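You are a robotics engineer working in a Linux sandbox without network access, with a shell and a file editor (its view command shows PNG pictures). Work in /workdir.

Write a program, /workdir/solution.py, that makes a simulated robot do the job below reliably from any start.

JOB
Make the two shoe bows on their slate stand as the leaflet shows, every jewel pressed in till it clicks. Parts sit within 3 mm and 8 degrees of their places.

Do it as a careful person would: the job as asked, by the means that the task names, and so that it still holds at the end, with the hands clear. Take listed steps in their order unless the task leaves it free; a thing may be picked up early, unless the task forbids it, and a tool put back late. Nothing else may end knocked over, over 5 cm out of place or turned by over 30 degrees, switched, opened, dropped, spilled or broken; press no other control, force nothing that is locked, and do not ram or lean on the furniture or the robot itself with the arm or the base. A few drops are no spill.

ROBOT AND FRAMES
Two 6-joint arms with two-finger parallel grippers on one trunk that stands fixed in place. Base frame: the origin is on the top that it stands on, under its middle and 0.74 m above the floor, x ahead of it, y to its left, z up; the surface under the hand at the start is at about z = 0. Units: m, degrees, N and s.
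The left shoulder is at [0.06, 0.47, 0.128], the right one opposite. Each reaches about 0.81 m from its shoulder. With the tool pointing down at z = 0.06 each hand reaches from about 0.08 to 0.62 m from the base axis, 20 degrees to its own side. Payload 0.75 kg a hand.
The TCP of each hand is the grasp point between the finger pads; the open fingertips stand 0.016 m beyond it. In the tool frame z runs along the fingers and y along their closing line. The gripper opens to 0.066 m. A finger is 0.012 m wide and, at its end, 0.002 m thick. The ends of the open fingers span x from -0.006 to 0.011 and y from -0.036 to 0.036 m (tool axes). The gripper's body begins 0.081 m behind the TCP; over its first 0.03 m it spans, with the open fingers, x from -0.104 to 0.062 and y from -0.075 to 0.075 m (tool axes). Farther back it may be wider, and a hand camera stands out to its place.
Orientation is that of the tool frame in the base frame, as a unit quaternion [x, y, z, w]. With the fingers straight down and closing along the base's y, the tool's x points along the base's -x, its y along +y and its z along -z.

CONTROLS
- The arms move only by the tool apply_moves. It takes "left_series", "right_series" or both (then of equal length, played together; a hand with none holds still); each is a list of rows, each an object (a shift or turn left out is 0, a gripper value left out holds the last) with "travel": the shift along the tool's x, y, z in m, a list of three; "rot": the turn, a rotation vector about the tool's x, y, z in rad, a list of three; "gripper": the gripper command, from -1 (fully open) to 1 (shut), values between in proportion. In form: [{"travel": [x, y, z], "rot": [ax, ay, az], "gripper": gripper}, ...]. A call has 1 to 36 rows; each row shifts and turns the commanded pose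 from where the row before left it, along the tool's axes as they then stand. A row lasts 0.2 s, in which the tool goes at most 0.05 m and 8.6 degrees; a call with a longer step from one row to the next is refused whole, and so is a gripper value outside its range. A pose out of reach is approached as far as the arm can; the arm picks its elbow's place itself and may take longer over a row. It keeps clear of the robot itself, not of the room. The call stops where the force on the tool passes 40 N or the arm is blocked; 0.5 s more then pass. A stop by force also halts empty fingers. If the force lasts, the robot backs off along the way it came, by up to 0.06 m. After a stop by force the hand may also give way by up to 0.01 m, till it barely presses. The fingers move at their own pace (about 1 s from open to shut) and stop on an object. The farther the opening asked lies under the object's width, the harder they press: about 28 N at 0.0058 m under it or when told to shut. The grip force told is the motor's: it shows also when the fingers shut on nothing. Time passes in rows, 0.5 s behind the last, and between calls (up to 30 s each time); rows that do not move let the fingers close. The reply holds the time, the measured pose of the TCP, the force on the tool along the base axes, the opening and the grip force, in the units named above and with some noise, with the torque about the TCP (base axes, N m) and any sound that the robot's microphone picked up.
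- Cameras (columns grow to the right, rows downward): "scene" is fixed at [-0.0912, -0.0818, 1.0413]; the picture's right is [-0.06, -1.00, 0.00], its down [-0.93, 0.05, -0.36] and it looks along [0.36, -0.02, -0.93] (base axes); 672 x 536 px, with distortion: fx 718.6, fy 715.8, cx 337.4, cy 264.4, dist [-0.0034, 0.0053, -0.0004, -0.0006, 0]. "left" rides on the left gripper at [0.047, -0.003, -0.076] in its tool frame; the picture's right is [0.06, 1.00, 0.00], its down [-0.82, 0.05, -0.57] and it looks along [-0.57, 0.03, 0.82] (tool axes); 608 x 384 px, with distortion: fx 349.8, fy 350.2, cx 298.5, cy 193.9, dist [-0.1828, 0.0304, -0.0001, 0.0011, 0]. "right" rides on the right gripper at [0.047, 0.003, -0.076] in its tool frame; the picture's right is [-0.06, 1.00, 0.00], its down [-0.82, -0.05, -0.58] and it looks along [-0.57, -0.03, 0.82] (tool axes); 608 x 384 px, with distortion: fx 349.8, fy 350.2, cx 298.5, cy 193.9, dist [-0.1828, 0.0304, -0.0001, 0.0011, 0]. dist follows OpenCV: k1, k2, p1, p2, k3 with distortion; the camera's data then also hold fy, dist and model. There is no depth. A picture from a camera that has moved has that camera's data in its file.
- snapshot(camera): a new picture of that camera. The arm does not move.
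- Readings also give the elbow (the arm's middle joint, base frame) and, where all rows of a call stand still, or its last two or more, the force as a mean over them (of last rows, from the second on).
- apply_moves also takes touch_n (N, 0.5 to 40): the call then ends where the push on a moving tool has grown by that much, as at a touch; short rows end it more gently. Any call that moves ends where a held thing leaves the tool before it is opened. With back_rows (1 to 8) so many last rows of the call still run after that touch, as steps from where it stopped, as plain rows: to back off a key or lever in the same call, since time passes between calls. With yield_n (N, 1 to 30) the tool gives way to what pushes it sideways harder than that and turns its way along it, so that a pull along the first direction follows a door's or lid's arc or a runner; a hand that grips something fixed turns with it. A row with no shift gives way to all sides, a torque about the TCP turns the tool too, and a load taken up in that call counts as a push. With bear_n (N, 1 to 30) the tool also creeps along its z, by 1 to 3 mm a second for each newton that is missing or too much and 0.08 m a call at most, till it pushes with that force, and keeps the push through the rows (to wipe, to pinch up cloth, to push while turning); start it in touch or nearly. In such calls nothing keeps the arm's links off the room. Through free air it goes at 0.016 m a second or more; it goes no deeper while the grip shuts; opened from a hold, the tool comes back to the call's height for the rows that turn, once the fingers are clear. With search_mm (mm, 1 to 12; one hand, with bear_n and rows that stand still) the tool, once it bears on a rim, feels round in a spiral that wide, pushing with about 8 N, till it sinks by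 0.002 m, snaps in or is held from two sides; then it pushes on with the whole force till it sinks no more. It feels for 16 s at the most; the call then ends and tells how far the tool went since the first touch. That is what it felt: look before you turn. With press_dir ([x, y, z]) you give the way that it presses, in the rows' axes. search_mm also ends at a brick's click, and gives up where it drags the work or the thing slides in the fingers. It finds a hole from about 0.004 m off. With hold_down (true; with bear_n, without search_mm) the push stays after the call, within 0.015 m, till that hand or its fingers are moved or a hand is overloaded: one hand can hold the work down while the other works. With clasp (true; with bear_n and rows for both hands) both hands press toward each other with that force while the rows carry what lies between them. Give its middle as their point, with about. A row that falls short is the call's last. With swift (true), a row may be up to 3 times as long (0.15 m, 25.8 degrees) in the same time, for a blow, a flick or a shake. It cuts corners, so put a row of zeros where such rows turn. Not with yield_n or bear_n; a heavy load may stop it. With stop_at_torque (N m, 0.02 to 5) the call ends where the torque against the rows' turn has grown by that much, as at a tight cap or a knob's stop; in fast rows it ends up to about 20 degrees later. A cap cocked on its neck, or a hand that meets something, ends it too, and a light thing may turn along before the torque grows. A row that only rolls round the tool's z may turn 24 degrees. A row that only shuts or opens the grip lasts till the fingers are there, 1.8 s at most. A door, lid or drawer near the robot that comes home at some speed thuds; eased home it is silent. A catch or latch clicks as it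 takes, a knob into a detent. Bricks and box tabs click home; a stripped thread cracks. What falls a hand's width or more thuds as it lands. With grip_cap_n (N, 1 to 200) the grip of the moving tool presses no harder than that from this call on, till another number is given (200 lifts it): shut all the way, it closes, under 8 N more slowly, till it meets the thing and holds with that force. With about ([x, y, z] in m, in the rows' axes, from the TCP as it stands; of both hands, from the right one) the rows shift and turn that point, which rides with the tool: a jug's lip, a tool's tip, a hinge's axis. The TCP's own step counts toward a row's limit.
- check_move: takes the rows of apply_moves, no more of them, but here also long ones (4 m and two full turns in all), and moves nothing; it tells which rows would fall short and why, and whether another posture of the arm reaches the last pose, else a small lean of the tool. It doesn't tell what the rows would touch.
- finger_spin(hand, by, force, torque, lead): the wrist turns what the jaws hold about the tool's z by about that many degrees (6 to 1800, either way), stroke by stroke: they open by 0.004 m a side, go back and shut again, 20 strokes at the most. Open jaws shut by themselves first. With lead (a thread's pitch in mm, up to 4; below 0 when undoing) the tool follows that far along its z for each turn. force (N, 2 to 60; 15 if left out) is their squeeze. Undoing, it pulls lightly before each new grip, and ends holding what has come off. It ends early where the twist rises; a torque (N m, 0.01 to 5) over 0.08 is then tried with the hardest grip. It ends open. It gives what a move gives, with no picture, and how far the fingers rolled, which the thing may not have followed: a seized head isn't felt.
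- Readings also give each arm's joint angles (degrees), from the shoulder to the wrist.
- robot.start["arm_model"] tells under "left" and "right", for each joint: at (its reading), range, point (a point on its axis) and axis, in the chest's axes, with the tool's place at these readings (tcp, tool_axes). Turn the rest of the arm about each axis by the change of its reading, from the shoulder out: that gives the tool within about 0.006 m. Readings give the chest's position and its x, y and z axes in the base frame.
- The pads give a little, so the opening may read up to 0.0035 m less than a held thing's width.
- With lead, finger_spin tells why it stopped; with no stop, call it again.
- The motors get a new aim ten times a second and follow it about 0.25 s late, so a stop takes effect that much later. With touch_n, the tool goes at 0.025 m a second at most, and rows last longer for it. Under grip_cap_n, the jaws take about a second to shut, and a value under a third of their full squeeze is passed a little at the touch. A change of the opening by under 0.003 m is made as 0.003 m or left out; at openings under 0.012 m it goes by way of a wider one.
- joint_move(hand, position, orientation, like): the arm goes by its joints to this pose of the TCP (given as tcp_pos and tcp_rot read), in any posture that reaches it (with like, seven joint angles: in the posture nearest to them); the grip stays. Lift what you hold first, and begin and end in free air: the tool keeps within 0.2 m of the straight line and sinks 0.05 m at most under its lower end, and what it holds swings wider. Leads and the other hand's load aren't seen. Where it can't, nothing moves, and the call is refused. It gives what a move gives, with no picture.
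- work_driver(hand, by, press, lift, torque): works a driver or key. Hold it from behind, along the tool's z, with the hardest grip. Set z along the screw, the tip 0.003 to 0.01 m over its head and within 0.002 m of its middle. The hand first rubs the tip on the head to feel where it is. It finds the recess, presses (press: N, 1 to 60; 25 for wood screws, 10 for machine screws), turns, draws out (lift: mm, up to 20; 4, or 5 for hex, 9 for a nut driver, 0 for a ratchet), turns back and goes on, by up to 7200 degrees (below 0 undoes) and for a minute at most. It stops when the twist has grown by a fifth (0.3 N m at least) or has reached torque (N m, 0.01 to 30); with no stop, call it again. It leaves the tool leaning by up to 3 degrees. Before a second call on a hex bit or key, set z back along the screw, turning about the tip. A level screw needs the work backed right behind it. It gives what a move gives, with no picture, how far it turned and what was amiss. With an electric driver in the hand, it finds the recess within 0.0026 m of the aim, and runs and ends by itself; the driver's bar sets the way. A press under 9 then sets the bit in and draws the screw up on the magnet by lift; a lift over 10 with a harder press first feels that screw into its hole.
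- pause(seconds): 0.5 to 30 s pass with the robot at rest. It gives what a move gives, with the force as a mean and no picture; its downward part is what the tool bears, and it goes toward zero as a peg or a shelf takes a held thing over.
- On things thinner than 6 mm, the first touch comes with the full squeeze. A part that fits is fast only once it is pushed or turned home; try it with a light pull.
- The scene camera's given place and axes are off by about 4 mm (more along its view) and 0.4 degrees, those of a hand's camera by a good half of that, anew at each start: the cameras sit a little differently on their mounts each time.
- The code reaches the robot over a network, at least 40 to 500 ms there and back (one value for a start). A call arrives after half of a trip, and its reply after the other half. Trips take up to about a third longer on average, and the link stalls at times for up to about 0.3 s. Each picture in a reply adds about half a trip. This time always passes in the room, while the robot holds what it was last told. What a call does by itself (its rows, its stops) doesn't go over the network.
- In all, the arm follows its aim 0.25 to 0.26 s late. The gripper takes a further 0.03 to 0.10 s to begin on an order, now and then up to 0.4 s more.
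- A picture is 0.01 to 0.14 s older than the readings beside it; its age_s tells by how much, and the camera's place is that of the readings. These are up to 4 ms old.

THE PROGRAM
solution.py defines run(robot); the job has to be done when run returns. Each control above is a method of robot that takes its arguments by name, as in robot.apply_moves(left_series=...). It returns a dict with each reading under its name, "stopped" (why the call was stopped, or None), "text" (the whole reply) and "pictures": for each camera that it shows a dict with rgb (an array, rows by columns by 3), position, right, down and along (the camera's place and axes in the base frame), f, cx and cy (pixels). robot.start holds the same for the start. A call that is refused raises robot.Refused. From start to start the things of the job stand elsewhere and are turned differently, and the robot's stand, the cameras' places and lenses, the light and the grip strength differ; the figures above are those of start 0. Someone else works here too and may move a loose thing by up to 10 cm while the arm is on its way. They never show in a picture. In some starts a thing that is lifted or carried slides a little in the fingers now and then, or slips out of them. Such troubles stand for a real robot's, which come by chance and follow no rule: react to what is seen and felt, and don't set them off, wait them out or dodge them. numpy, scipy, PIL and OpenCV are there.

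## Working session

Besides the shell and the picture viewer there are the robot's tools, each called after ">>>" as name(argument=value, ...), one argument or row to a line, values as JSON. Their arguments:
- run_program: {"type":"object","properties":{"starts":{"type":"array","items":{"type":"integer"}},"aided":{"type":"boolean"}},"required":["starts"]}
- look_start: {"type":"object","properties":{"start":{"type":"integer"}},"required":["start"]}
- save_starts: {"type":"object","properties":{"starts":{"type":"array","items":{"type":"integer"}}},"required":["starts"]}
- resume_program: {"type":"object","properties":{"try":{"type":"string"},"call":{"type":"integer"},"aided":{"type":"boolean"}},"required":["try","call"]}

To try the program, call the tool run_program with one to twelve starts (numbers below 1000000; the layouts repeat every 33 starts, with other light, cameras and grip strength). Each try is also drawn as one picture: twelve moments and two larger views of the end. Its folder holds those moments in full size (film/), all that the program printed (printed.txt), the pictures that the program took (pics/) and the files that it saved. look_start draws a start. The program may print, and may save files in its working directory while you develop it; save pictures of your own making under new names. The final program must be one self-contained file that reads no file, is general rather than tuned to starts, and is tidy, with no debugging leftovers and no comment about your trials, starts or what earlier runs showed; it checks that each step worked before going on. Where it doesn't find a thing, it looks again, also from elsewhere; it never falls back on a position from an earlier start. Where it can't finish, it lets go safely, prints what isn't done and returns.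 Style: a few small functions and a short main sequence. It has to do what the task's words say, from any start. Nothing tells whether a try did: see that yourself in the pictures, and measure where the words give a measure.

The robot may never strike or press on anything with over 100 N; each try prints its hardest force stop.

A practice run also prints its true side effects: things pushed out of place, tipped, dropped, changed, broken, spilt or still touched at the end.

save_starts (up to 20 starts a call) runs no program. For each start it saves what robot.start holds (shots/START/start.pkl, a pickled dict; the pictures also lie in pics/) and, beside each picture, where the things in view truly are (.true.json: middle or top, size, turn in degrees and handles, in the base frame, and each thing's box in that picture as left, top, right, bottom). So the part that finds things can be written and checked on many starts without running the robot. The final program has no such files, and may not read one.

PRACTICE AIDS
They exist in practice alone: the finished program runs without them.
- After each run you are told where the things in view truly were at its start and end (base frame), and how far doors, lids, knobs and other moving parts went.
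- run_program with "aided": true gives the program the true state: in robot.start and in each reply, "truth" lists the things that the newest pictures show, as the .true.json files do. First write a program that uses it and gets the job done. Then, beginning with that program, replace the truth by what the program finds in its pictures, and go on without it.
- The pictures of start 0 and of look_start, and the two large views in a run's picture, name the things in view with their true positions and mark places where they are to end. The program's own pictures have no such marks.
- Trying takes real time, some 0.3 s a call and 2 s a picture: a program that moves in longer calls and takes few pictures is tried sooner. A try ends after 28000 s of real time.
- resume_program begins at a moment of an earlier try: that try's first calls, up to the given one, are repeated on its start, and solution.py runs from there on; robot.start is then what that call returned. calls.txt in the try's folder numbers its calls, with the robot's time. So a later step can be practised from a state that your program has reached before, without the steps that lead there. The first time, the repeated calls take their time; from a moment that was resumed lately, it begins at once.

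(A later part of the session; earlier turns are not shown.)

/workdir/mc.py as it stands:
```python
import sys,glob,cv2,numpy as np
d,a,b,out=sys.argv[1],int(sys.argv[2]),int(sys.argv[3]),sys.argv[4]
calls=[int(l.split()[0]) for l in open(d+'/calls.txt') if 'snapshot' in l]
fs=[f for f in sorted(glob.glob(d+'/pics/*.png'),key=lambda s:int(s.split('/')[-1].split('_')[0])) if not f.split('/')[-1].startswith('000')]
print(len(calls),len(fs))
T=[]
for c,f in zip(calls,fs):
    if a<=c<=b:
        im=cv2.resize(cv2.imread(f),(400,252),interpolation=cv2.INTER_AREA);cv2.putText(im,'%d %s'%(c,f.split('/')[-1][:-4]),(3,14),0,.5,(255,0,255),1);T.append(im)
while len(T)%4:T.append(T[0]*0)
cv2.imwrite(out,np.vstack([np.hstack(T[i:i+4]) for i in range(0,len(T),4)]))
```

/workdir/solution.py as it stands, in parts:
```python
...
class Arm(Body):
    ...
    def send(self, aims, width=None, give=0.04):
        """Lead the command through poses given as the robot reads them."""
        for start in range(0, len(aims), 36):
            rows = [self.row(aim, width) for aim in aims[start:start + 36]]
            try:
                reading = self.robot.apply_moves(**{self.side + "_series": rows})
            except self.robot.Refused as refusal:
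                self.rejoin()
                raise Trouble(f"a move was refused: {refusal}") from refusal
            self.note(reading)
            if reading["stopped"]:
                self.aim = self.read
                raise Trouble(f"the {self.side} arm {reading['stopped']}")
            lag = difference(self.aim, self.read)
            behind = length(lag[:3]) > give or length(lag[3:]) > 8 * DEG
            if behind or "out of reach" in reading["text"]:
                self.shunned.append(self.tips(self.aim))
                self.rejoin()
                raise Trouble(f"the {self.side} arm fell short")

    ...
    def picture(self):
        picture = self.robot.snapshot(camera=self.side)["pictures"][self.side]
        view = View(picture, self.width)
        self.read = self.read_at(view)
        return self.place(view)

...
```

View /workdir/v/s234.png

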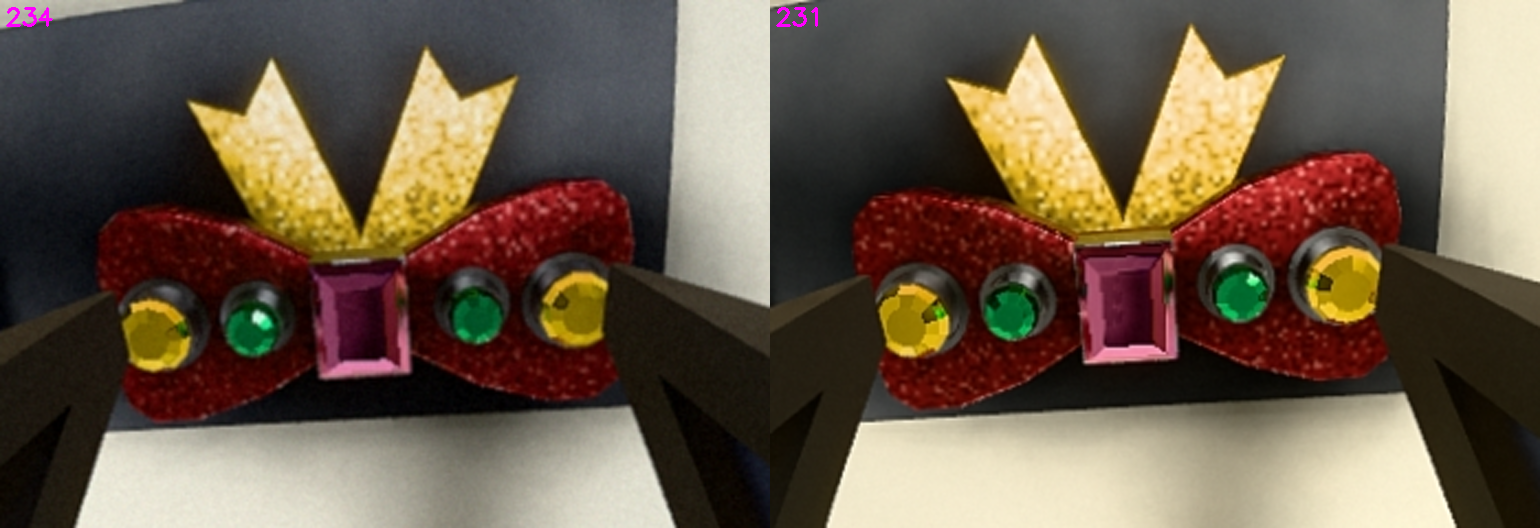

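```bash
cd /workdir && sed -n 1800,1900p solution.py; cat runs/030_start233/calls.txt | awk '{print $1,$2,$4}' | tr '\n' ';' | sed 's/apply_moves/m/g; s/snapshot/S/g' | cut -c1-9000
```

```text
    """Lower a jewel into its place and press on it, and say whether it has gone in."""
    arm.touch(MM - entered(cell, arm, place))
    if entered(cell, arm, place) < 1.1 * MM and not arm.snaps:
        if entered(cell, arm, place) < 0:
            rest_on_top(cell, arm, place)
        look_at_work(cell, arm, place)
        if length(difference(arm.load.pose, cell.goal(place))[:2]) > MM:
            return False
    if not arm.snaps:
        arm.press(24, place.entry - entered(cell, arm, place) + 2 * MM)
    return arm.snaps or entered(cell, arm, place) > 1.5 * MM


def press_from_above(arm, part):
    """Press a jewel home with the tips of the shut fingers."""
    tips = arm.here
    tips[:3, 3] = carry(part.pose, 16 * MM * Z)
    arm.grip(0)
    arm.settle(raised(tips, 5 * MM + 6 * MM * abs(tips[2, 0])), 0.8 * MM)
    arm.touch(3 * MM)
    arm.press(32, 4 * MM)
    let_go(arm, 0)


def insert(cell, arm, place, stand):
    """Try the load at its place, and then a little to each side, till it goes in."""
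    plate = isinstance(place.kind, Plate)
    for x, y in PROBES:
        if not plate:
            feel_height(cell, arm, place, stand)
        align(cell, arm, place, shift(x * MM, y * MM) @ stand, 0.6 * MM)
        if (thread if plate else snap_in)(cell, arm, place):
            return
        arm.lift(8 * MM)
    raise Trouble(f"the {place.kind.name} does not go in")


def seat(cell, arm, place, move):
    """Put the load in its place, pressed in if it is a jewel, and check that it sits there."""
    part, spin = arm.load, heading((inverse(cell.goal(place)) @ move.end)[:, 0])
    stand = shift(z=place.entry + 4 * MM) @ turn(Z, spin)
    approach(cell, arm, cell.goal(place) @ raised(stand, 12 * MM) @ inverse(arm.held))
    align(cell, arm, place, raised(stand, 12 * MM), 3 * MM)
    arm.snaps = 0
    try:
        insert(cell, arm, place, stand)
    except Trouble:
        if not (arm.snaps or arm.load and entered(cell, arm, place) > 2.2 * MM):
            raise
    part.pose = cell.goal(place)
    if arm.snaps:
        part.place, place.clicked = place, True
    let_go(arm, move.opening)
    arm.grip(Arm.OPEN)
    if not (part.place or confirm(cell, arm, part, place)):
        raise Trouble(f"the {part.kind.name} does not sit in its place")


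def plate_sits(cell, arm, part, place):
    """Whether a tail or bow lies level in its place, with the post through a bow's hole."""
    view, part.pose = arm.picture(), cell.goal(place)
    shown = follow_plate(part, view, trust(2, (3, 3, 4)))
    miss = difference(part.pose, cell.goal(place))
    return (shown and length(miss[:3]) < 4 * MM and length(miss[3:5]) < 4 * DEG
            and (part.kind is TAIL or follow_post(cell, part, view)))


def jewel_sits(cell, arm, part, place):
    """Whether a jewel stands in its place and clicks home under a push, unless it has before."""
    view, arm.snaps = arm.picture(), 0
    follow_place(cell, place, view)
    part.pose = cell.goal(place)
    if follow_jewel(part, view) < PLAIN or length((part.pose - cell.goal(place))[:2, 3]) > 2.2 * MM:
        return False
    part.pose[:2, 3] = (part.pose + cell.goal(place))[:2, 3] / 2
    press_from_above(arm, part)
    place.clicked |= arm.snaps > 0
    return place.clicked


def confirm(cell, arm, part, place):
    """Count a part under the open hand as placed, if it proves to sit in its place."""
    if (plate_sits if isinstance(part.kind, Plate) else jewel_sits)(cell, arm, part, place):
        part.place = place
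    return part.place is place


def bring(cell, part, place):
    """Take a part to its place, setting it down on the way as often as a new grip is needed."""
    if part.lies_at(cell.goal(place)) and confirm(cell, hover(cell, part.middle), part, place):
        return
    for _ in range(6):
        move = next_move(cell, part, cell.goal(place))
        pick(cell, part, move)
        place.clicked = False
        if move.final:
            return seat(cell, move.arm, place, move)
        set_down(cell, move.arm, move.end, move.opening)
    raise Trouble(f"the {part.kind.name} does not come to lie as it should")


1 2.9 m;2 5.0 m;3 5.1 S;4 8.2 m;5 8.4 S;6 10.8 m;7 10.9 S;8 13.2 m;9 13.3 S;10 15.5 m;11 15.6 S;12 17.4 m;13 17.5 S;14 20.3 m;15 20.4 S;16 25.4 m;17 25.6 S;18 27.9 m;19 28.1 S;20 30.5 m;21 30.6 S;22 35.6 m;23 39.6 m;24 39.7 S;25 42.5 m;26 42.6 S;27 45.0 m;28 45.2 S;29 47.4 m;30 47.5 S;31 49.7 m;32 49.9 S;33 51.6 m;34 51.8 S;35 54.1 m;36 54.3 S;37 59.3 m;38 59.4 S;39 62.1 m;40 62.2 S;41 64.4 m;42 64.6 S;43 83.3 m;44 89.4 m;45 89.5 S;46 90.8 m;47 93.9 m;48 95.4 m;49 96.4 m;50 97.8 m;51 103.5 m;52 103.6 S;53 106.8 m;54 109.8 m;55 109.9 S;56 111.3 m;57 111.4 S;58 113.4 m;59 114.4 m;60 115.8 m;61 117.0 m;62 117.2 S;63 121.8 m;64 121.9 S;65 123.2 m;66 126.3 m;67 127.8 m;68 129.0 m;69 130.5 m;70 134.7 m;71 134.9 S;72 138.0 m;73 141.1 m;74 141.2 S;75 144.3 m;76 147.4 m;77 147.5 S;78 150.7 m;79 150.8 S;80 152.2 m;81 152.3 S;82 154.1 m;83 155.1 m;84 156.5 m;85 157.7 m;86 157.9 S;87 162.1 m;88 162.2 S;89 163.6 m;90 166.6 m;91 168.1 m;92 169.1 m;93 170.5 m;94 175.4 m;95 178.5 m;96 178.6 S;97 181.8 m;98 184.8 m;99 184.9 S;100 186.4 m;101 186.5 S;102 187.9 m;103 188.9 m;104 190.3 m;105 191.6 m;106 191.7 S;107 195.9 m;108 200.5 m;109 200.6 S;110 201.9 m;111 205.0 m;112 206.4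 m;113 207.7 m;114 209.2 m;115 214.2 m;116 217.3 m;117 218.5 m;118 219.3 m;119 220.4 m;120 221.8 m;121 226.2 m;122 232.2 m;123 232.3 S;124 233.6 m;125 236.7 m;126 238.1 m;127 239.3 m;128 240.8 m;129 244.6 m;130 244.8 S;131 247.9 m;132 248.0 S;133 249.4 m;134 249.5 S;135 250.9 m;136 251.9 m;137 253.3 m;138 254.6 m;139 254.7 S;140 258.4 m;141 258.5 S;142 259.9 m;143 262.9 m;144 264.3 m;145 265.6 m;146 267.0 m;147 270.5 m;148 270.6 S;149 273.8 m;150 274.6 m;151 275.4 m;152 276.2 m;153 276.4 S;154 279.5 m;155 279.7 S;156 280.8 m;157 281.7 m;158 282.5 m;159 283.3 m;160 284.1 m;161 285.0 m;162 286.0 m;163 286.8 m;164 287.9 m;165 289.3 m;166 290.5 m;167 295.1 m;168 295.2 S;169 296.4 m;170 299.5 m;171 300.9 m;172 302.1 m;173 303.6 m;174 308.1 m;175 308.2 S;176 311.3 m;177 312.1 m;178 313.0 m;179 313.8 m;180 313.9 S;181 317.1 m;182 320.1 m;183 320.3 S;184 321.4 m;185 322.3 m;186 323.1 m;187 324.0 m;188 324.8 m;189 325.6 m;190 326.5 m;191 327.3 m;192 328.1 m;193 329.0 m;194 330.0 m;195 331.4 m;196 332.6 m;197 337.4 m;198 337.5 S;199 338.9 m;200 341.9 m;201 343.4 m;202 344.2 m;203 345.4 m;204 346.8 m;205 350.3 m;206 353.4 m;207 353.5 S;208 356.6 m;209 357.7 m;210 358.5 m;211 358.6 S;212 361.8 m;213 364.8 m;214 367.9 m;215 370.9 m;216 371.0 S;217 372.2 m;218 373.0 m;219 373.9 m;220 374.7 m;221 375.5 m;222 376.4 m;223 377.4 m;224 378.8 m;225 380.2 m;226 384.0 m;227 384.1 S;228 385.4 m;229 388.5 m;230 389.9 m;231 391.2 m;232 392.6 m;233 396.1 m;234 396.2 S;235 399.4 m;236 400.2 m;237 401.0 m;238 401.9 m;239 402.0 S;240 405.2 m;241 408.2 m;242 411.2 m;243 411.4 S;244 412.5 m;245 413.4 m;246 414.2 m;247 415.0 m;248 415.8 m;249 416.7 m;250 417.5 m;251 418.3 m;252 419.3 m;253 420.8 m;254 422.2 m;255 425.9 m;256 426.0 S;257 427.4 m;258 430.4 m;259 431.9 m;260 432.7 m;261 433.9 m;262 435.4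 m;263 438.8 m;264 438.9 S;265 442.1 m;266 442.9 m;267 443.8 m;268 444.6 m;269 444.7 S;270 447.9 m;271 448.0 S;272 449.2 m;273 450.0 m;274 450.9 m;275 451.7 m;276 452.5 m;277 453.4 m;278 454.2 m;279 455.1 m;280 455.9 m;281 456.8 m;282 457.7 m;283 458.7 m;284 460.1 m;285 461.6 m;286 461.7 S;287 463.4 m;288 466.5 m;289 469.5 m;290 470.4 m;291 471.2 m;292 472.0 m;293 472.8 m;294 473.7 m;295 474.5 m;296 475.3 m;297 476.4 m;298 477.2 m;299 478.0 m;300 478.8 m;301 479.7 m;302 480.5 m;303 481.4 m;304 482.2 m;305 483.6 m;306 484.6 m;307 486.1 m;308 489.5 m;309 489.6 S;310 492.8 m;311 492.9 S;312 497.9 m;313 498.0 S;314 502.0 m;315 502.2 S;316 504.9 m;317 505.0 S;318 507.4 m;319 507.5 S;320 511.1 m;321 511.2 S;322 514.1 m;323 514.2 S;324 516.5 m;325 516.7 S;326 518.8 m;327 519.0 S;328 521.1 m;329 521.2 S;330 523.0 m;331 523.1 S;332 525.8 m;333 526.2 S;334 531.1 m;335 531.3 S;336 533.6 m;337 533.7 S;338 536.1 m;339 536.2 S;340 538.6 m;341 541.6 m;342 541.8 S;343 544.1 m;344 544.2 S;345 546.7 m;346 546.9 S;347 550.4 m;348 550.6 S;349 552.9 m;350 553.0 S;351 555.6 m;352 555.7 S;353 557.9 m;354 558.1 S;355 560.2 m;356 560.3 S;357 562.1 m;358 562.2 S;359 565.3 m;360 565.5 S;361 570.8 m;362 571.0 S;363 573.5 m;364 573.6 S;365 575.6 m;366 575.7 S;367 590.9 m;368 593.5 m;369 593.6 S;370 596.6 m;371 596.7 S;372 601.0 m;373 601.2 S;374 607.8 m;375 608.0 S;376 609.7 m;377 612.7 m;378 613.6 m;379 614.4 m;380 615.2 m;381 616.1 m;382 616.9 m;383 617.7 m;384 618.5 m;385 619.4 m;386 620.2 m;387 621.0 m;388 621.9 m;389 622.7 m;390 623.5 m;391 624.4 m;392 625.2 m;393 626.6 m;394 629.7 m;395 629.8 S;396 631.1 m;397 634.2 m;398 635.6 m;399 636.7 m;400 638.1 m;401 640.8 m;402 640.9 S;403 644.1 m;404 644.9 m;405 645.7 m;406 646.6 m;407 646.7 S;408 649.9 m;409 650.0 S;410 651.1 m;411 652.0 m;412 652.8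 m;413 653.6 m;414 654.5 m;415 655.3 m;416 656.2 m;417 657.2 m;418 658.7 m;419 660.1 m;420 663.0 m;421 663.1 S;422 664.9 m;423 667.9 m;424 668.7 m;425 669.5 m;426 670.4 m;427 671.2 m;428 672.0 m;429 672.9 m;430 673.9 m;431 674.7 m;432 675.5 m;433 676.4 m;434 677.2 m;435 678.0 m;436 678.9 m;437 679.7 m;438 680.5 m;439 681.9 m;440 684.6 m;441 684.7 S;442 686.5 m;443 689.5 m;444 692.5 m;445 693.4 m;446 694.2 m;447 695.0 m;448 695.9 m;449 696.7 m;450 697.5 m;451 698.4 m;452 699.2 m;453 700.0 m;454 700.8 m;455 701.7 m;456 702.5 m;457 703.3 m;458 704.1 m;459 705.0 m;460 706.4 m;461 710.5 m;462 710.6 S;463 712.1 m;464 715.2 m;465 716.7 m;466 717.5 m;467 718.6 m;468 720.0 m;469 723.7 m;470 723.8 S;471 727.0 m;472 727.8 m;473 728.6 m;474 729.5 m;475 730.3 m;476 730.4 S;477 733.6 m;478 736.6 m;479 739.6 m;480 739.8 S;481 742.9 m;482 743.1 S;483 744.2 m;484 745.0 m;485 745.8 m;486 746.7 m;487 747.7 m;488 748.5 m;489 749.9 m;490 751.4 m;491 752.8 m;492 757.4 m;493 757.5 S;494 758.9 m;495 762.0 m;496 763.4 m;497 764.6 m;498 766.0 m;499 770.9 m;500 771.1 S;501 774.2 m;502 777.3 m;503 778.1 m;504 778.9 m;505 779.1 S;506 782.2 m;507 785.2 m;508 788.3 m;509 788.4 S;510 789.5 m;511 790.4 m;512 791.2 m;513 792.0 m;514 792.9 m;515 793.7 m;516 794.5 m;517 795.4 m;518 796.2 m;519 797.2 m;520 798.3 m;521 799.7 m;522 800.9 m;523 801.0 S;524 802.8 m;525 805.9 m;526 808.9 m;527 809.7 m;528 810.5 m;529 811.4 m;530 812.2 m;531 813.1 m;532 814.0 m;533 814.8 m;534 815.6 m;535 817.0 m;536 822.4 m;537 822.5 S;538 823.8 m;539 826.9 m;540 828.3 m;541 829.5 m;542 831.0 m;543 835.9 m;544 836.0 S;545 839.1 m;546 840.0 m;547 840.8 m;548 841.6 m;549 841.8 S;550 844.9 m;551 848.0 m;552 848.1 S;553 849.2 m;554 850.1 m;555 850.9 m;556 851.8 m;557 852.9 m;558 853.7 m;559 854.5 m;560 855.5 m;561 857.0 m;562 858.2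 m;563 863.0 m;564 863.1 S;565 864.5 m;566 867.5 m;567 869.0 m;568 870.2 m;569 871.6 m;570 875.3 m;571 875.4 S;572 878.6 m;573 878.7 S;574 881.8 m;575 882.7 m;576 883.5 m;577 884.3 m;578 884.5 S;579 887.6 m;580 890.6 m;581 893.7 m;582 896.7 m;583 896.8 S;584 900.0 m;585 903.0 m;586 903.2 S;587 904.3 m;588 905.1 m;589 906.0 m;590 906.8 m;591 907.6 m;592 908.4 m;593 909.3 m;594 910.1 m;595 911.3 m;596 912.7 m;597 914.0 m;598 917.9 m;599 918.0 S;600 919.7 m;601 922.8 m;602 925.8 m;603 927.2 m;604 928.3 m;605 929.7 m;606 932.8 m;607 932.9 S;608 936.1 m;609 936.9 m;610 937.8 m;611 938.6 m;612 938.7 S;613 941.9 m;614 944.9 m;615 947.9 m;616 948.1 S;617 949.3 m;618 950.1 m;619 950.9 m;620 951.8 m;621 952.6 m;622 953.4 m;623 954.2 m;624 955.1 m;625 956.1 m;626 957.5 m;627 958.8 m;628 961.8 m;629 962.0 S;630 964.3 m;631 964.4 S;632 969.5 m;633 969.6 S;634 971.0 m;635 974.0 m;636 975.4 m;637 976.6 m;638 977.7 m;639 979.1 m;640 982.6 m;641 982.7 S;642 987.8 m;643 987.9 S;644 989.3 m;645 992.3 m;646 995.3 m;647 998.4 m;648 1001.4 m;649 1002.8 m;650 1004.1 m;651 1005.1 m;652 1006.5 m;653 1010.0 m;654 1010.1 S;655 1013.2 m;
```

```bash
cd /workdir && python3 mc.py runs/030_start233 255 320 v/s233a.png; python3 mc.py runs/030_start233 365 465 v/s233b.png
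```

```text
133 133
133 133
```

View /workdir/v/s233a.png

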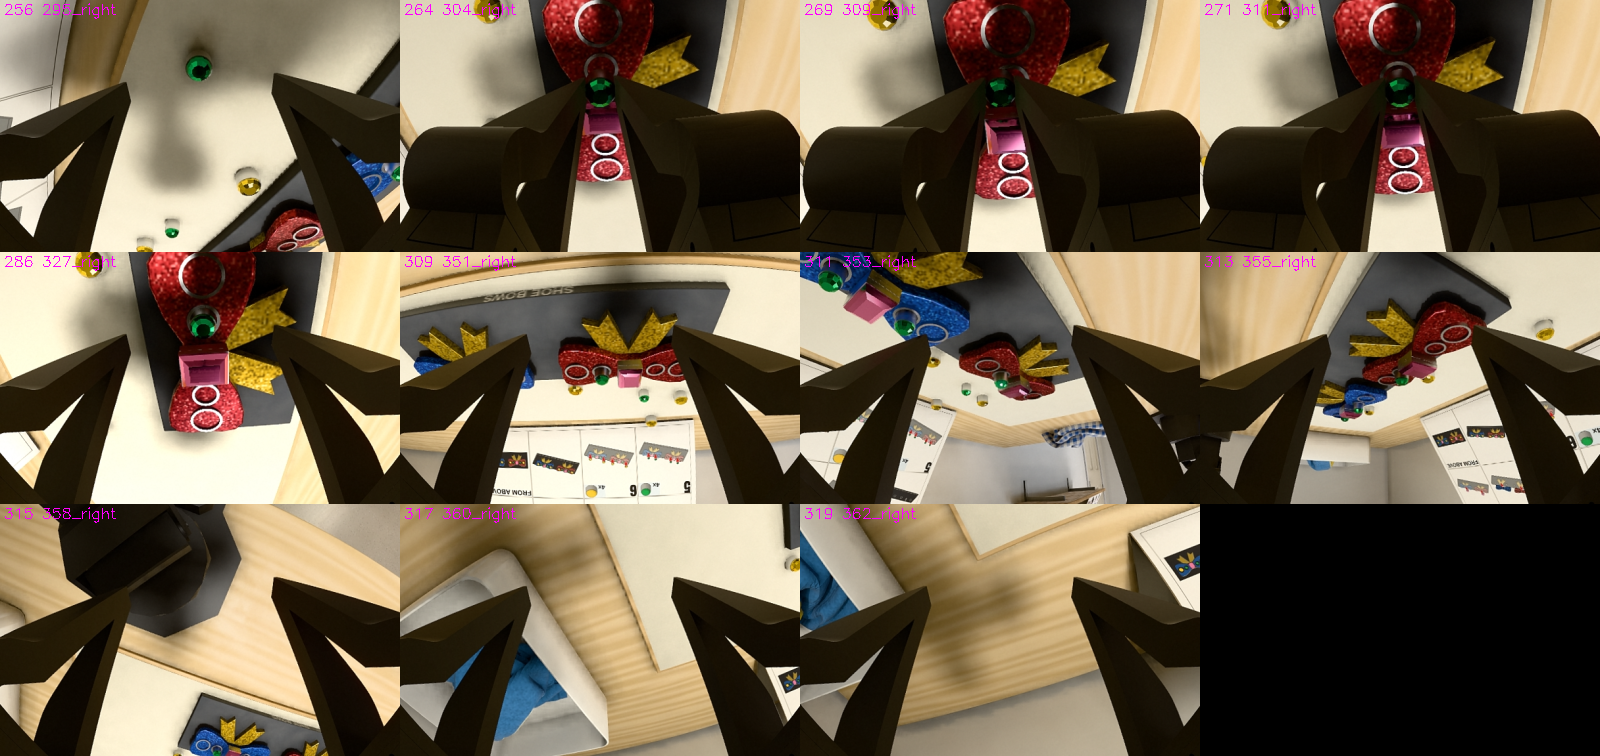

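View /workdir/v/s233b.png

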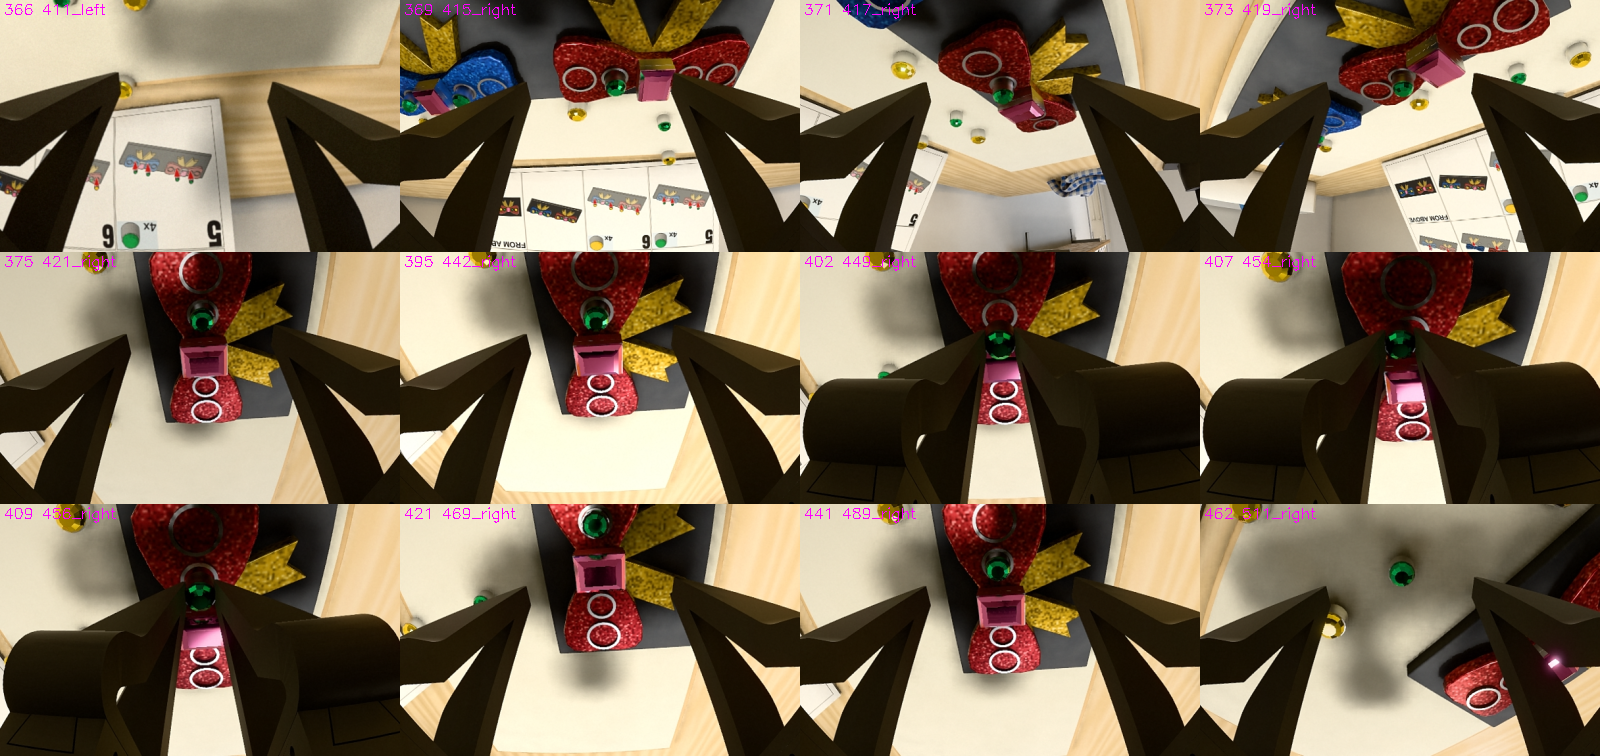

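```bash
cd /workdir && cat runs/030_start233/printed.txt; echo ----; sed -n 1900,2047p solution.py; grep -n "snaps" solution.py
```

```text
Trouble: the green jewel does not sit in its place.
Both bows stand on the slate, and every jewel has clicked home.
----

# -------------------------------------------------------------------- the job

ATTEMPTS = 14


def lacking(cell, places):
    return ", ".join(place.kind.name for place in places if not cell.part_at(place))


def next_pair(cell, step):
    """The part and place to deal with next in a step, pairing them from right to left."""
    pairs = []
    for kind in KINDS:
        loose = sorted((part for part in cell.parts if part.kind is kind and not part.place),
                       key=lambda part: part.middle[1])
        places = [place for place in step if place.kind is kind and not cell.part_at(place)]
        for part, place in product(loose, places):
            if part.lies_at(cell.goal(place)):
                return part, place
        pairs += zip(loose, places)
    if not pairs:
        raise Trouble(f"not to be seen: {lacking(cell, step)}")
    return min(pairs, key=lambda pair: (pair[0].middle[2] < SLATE_TOP * MM, tilt(pair[0].pose) > 25,
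                                        -cell.active.sign * pair[0].middle[1]))


def open_step(cell, steps):
    """The first step that is not done. Jewels near which a pop was heard count as loose."""
    for arm in cell.arms:
        for spot, part in product(arm.pops, cell.parts):
            if isinstance(part.kind, Jewel) and part.gap(spot) < 30 * MM:
                part.place = None
        arm.pops.clear()
    return next((step for step in steps if not all(map(cell.part_at, step))), None)


def assemble(cell, steps):
    """Fill all open places, step by step."""
    for _ in range(30):
        step = open_step(cell, steps)
        if not step:
            return
        bring(cell, *next_pair(cell, step))
    raise Trouble("the jewels keep coming loose")


def put_away(cell, arm):
    """Set the load down on a clear spot."""
    arm.lift(30 * MM)
    part = arm.load
    spots = clear_spots(part.kind, cell.ground(without=part))
    for spot, yaw in product(spots, (0, 45, -45, 90, -90)):
        pose = turn(Z, yaw) @ arm.here @ arm.held
        pose = shift(*spot - carry(pose, part.kind.middle)) @ pose
        if arm.strain(pose @ inverse(arm.held)) < 6:
            return set_down(cell, arm, pose, Arm.OPEN)


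def free_hand(cell):
    """Empty the working hand, and lift it clear."""
    arm = cell.active
    if arm.load and arm.width > 8 * MM:
        with suppress(Trouble):
            put_away(cell, arm)
    if arm.load or arm.here[2, 3] < 0.1:
        let_go(arm, min(arm.width + 10 * MM, Arm.OPEN))


def look_round(cell, attempt):
    """Look the whole table over, from other angles each time, and find every part."""
    views = cell.survey((0, 20, -20)[attempt % 3])
    cell.find_slate(views)
    for bow in cell.parts:
        if bow.place and bow.kind in (RED, BLUE):
            for view in nearest_views(views, bow.middle, 2):
                follow_bow(cell, bow, view, bow.kind.middle)
    cell.take_stock(views)


def count_jewels(cell, bow, view):
    """Check that every jewel of a bow still shows in its place."""
    for part in jewels_on(cell, bow):
        if follow_jewel(copy(part), view) < FAINT:
            part.place = None
            raise Trouble(f"a {part.kind.name} has gone from the {bow.kind.name}")


def inspect(cell, bow):
    """Look a finished bow over, and give the degrees by which it stands askew on its post."""
    for view in cell.look(cell.nearer_arm(bow.middle), bow.middle, 0.09, 0, -10):
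        if (follow_slate(cell, view, bow.place.spot)
                and follow_bow(cell, bow, view, bow.kind.middle)):
            count_jewels(cell, bow, view)
            return heading((inverse(cell.goal(bow.place)) @ bow.pose)[:, 0])
    raise Trouble(f"the {bow.kind.name} does not show on its post")


def swivel(cell, bow, angle):
    """Turn a bow on its post, by shutting the fingers round an outer jewel from one side."""
    place = max((part.place for part in jewels_on(cell, bow)), key=lambda place: abs(place.spot[1]))
    arm = hover(cell, cell.goal(place)[:3, 3])
    follow_place(cell, place, arm.picture())
    tips, square = arm.here, bow.pose @ turn(Z, angle)
    tips[:3, 3] = carry(square, place.offset + 8 * MM * Z)
    arm.grip(40 * MM)
    lower(arm, tips, 14 * MM, 0.6 * MM)
    arm.grip(0)
    let_go(arm, 34 * MM)


def square_up(cell, bow):
    """Straighten a finished bow that stands askew, aiming off by what each try leaves over."""
    aim, angle = 0, inspect(cell, bow)
    for _ in range(5):
        if abs(angle) > 1.3:
            swivel(cell, bow, aim - angle)
            angle = inspect(cell, bow)
            aim = np.clip(aim - angle, -2, 2)
    if abs(angle) > 2:
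        raise Trouble(f"the {bow.kind.name} stands askew")


def do_job(cell, steps, attempt):
    """Do all that is still to be done, beginning with a fresh look at the table."""
    free_hand(cell)
    look_round(cell, attempt)
    assemble(cell, steps)
    for place in steps[1]:
        square_up(cell, cell.part_at(place))
        assemble(cell, steps)


def run(robot):
    cell, steps = Cell(robot), leaflet_steps()
    for attempt in range(ATTEMPTS):
        try:
            do_job(cell, steps, attempt)
            print("Both bows stand on the slate, and every jewel has clicked home.")
            break
        except (Trouble, ValueError, cv2.error) as trouble:
            print(f"Trouble: {trouble}.")
    else:
        print(f"Not done: {lacking(cell, chain(*steps)) or 'setting the bows square'}.")
    with suppress(Trouble):
        free_hand(cell)
    with suppress(Trouble):
        cell.rest(cell.active)
578:        self.snaps, self.pops = 0, []  # how many jewels were heard going home, and where one popped
587:        self.snaps += "snap" in heard or "click" in heard
663:        """Press straight down till something snaps, the force is reached or the depth is made."""
664:        start, snaps, floor = self.link.angles(self.aim), self.snaps, self.here[2, 3] - depth
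669:            if self.snaps > snaps or self.force[2] > most or self.here[2, 3] < floor:
740:        picture = self.robot.snapshot(camera=self.side)["pictures"][self.side]
1802:    if entered(cell, arm, place) < 1.1 * MM and not arm.snaps:
1808:    if not arm.snaps:
1810:    return arm.snaps or entered(cell, arm, place) > 1.5 * MM
1843:    arm.snaps = 0
1847:        if not (arm.snaps or arm.load and entered(cell, arm, place) > 2.2 * MM):
1850:    if arm.snaps:
1869:    view, arm.snaps = arm.picture(), 0
1876:    place.clicked |= arm.snaps > 0
```

```bash
cd /workdir && for d in runs/030_start* runs/029_start*; do echo "== $d"; cat $d/printed.txt; done
```

```text
== runs/030_start224
Both bows stand on the slate, and every jewel has clicked home.
== runs/030_start225
Both bows stand on the slate, and every jewel has clicked home.
== runs/030_start226
Trouble: the right arm stopped in row 5 (right hand): the held thing left the tool; the commanded pose is now the measured one.
Both bows stand on the slate, and every jewel has clicked home.
== runs/030_start227
Both bows stand on the slate, and every jewel has clicked home.
== runs/030_start228
Both bows stand on the slate, and every jewel has clicked home.
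== runs/030_start229
Trouble: the yellow jewel is no longer where it was seen.
Both bows stand on the slate, and every jewel has clicked home.
== runs/030_start230
Trouble: the tail is no longer where it was seen.
Both bows stand on the slate, and every jewel has clicked home.
== runs/030_start231
Trouble: the tail is no longer where it was seen.
Both bows stand on the slate, and every jewel has clicked home.
== runs/030_start232
Trouble: the tail is no longer where it was seen.
Both bows stand on the slate, and every jewel has clicked home.
== runs/030_start233
Trouble: the green jewel does not sit in its place.
Both bows stand on the slate, and every jewel has clicked home.
== runs/030_start234
Both bows stand on the slate, and every jewel has clicked home.
== runs/030_start235
Both bows stand on the slate, and every jewel has clicked home.
== runs/029_start212
Trouble: the fingers did not close squarely on the knot jewel.
Both bows stand on the slate, and every jewel has clicked home.
== runs/029_start213
Trouble: the right arm stopped in row 9 (right hand): the held thing left the tool; the commanded pose is now the measured one.
Both bows stand on the slate, and every jewel has clicked home.
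== runs/029_start214
Both bows stand on the slate, and every jewel has clicked home.
== runs/029_start215
Both bows stand on the slate, and every jewel has clicked home.
== runs/029_start216
Trouble: the tail is no longer where it was seen.
Both bows stand on the slate, and every jewel has clicked home.
== runs/029_start217
Trouble: the left arm fell short.
Both bows stand on the slate, and every jewel has clicked home.
== runs/029_start218
Both bows stand on the slate, and every jewel has clicked home.
== runs/029_start219
Trouble: not to be seen: yellow jewel.
Both bows stand on the slate, and every jewel has clicked home.
== runs/029_start220
Trouble: the blue bow is no longer where it was seen.
Both bows stand on the slate, and every jewel has clicked home.
== runs/029_start221
Both bows stand on the slate, and every jewel has clicked home.
== runs/029_start222
Both bows stand on the slate, and every jewel has clicked home.
== runs/029_start223
Trouble: the yellow jewel is no longer where it was seen.
Both bows stand on the slate, and every jewel has clicked home.
```

```bash
cd /workdir && python3 - <<'E'
# find the re-survey (dense move/snapshot alternation) after the first one
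L=[l.split() for l in open('runs/030_start226/calls.txt')]
s=''.join('S' if l[3]=='snapshot' else 'm' for l in L)
import re
for m in re.finditer('(mS){7,}',s): print(m.start()+1,m.end())
E
```

```text
2 21
23 42
44 57
141 172
174 199
201 214
```

```bash
cd /workdir && python3 mc.py runs/030_start226 100 150 v/s226.png; sed -n 118,145p runs/030_start226/calls.txt | tr '\n' ';'
```

```text
156 156
118 251.2 s apply_moves;119 256.0 s apply_moves;120 256.2 s snapshot;121 259.4 s apply_moves;122 262.5 s apply_moves;123 262.7 s snapshot;124 264.1 s apply_moves;125 264.3 s snapshot;126 265.7 s apply_moves;127 267.0 s apply_moves;128 268.5 s apply_moves;129 269.8 s apply_moves;130 269.9 s snapshot;131 274.1 s apply_moves;132 274.2 s snapshot;133 275.9 s apply_moves;134 279.1 s apply_moves;135 280.6 s apply_moves;136 281.7 s apply_moves;137 283.1 s apply_moves;138 284.9 s apply_moves;139 286.0 s apply_moves;140 287.6 s apply_moves;141 291.3 s apply_moves;142 291.4 s snapshot;143 295.2 s apply_moves;144 295.4 s snapshot;145 300.9 s apply_moves;
```

View /workdir/v/s226.png

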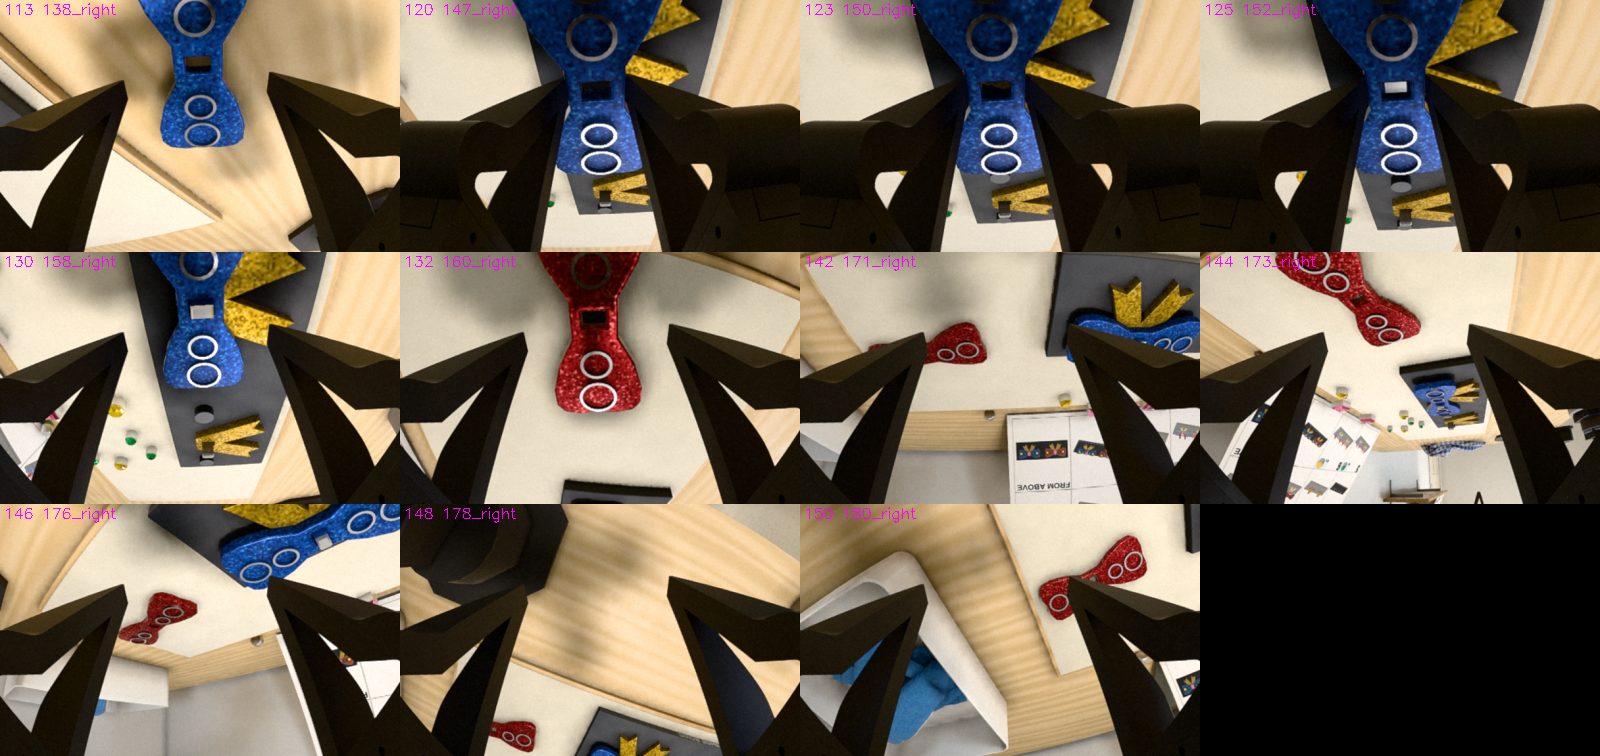

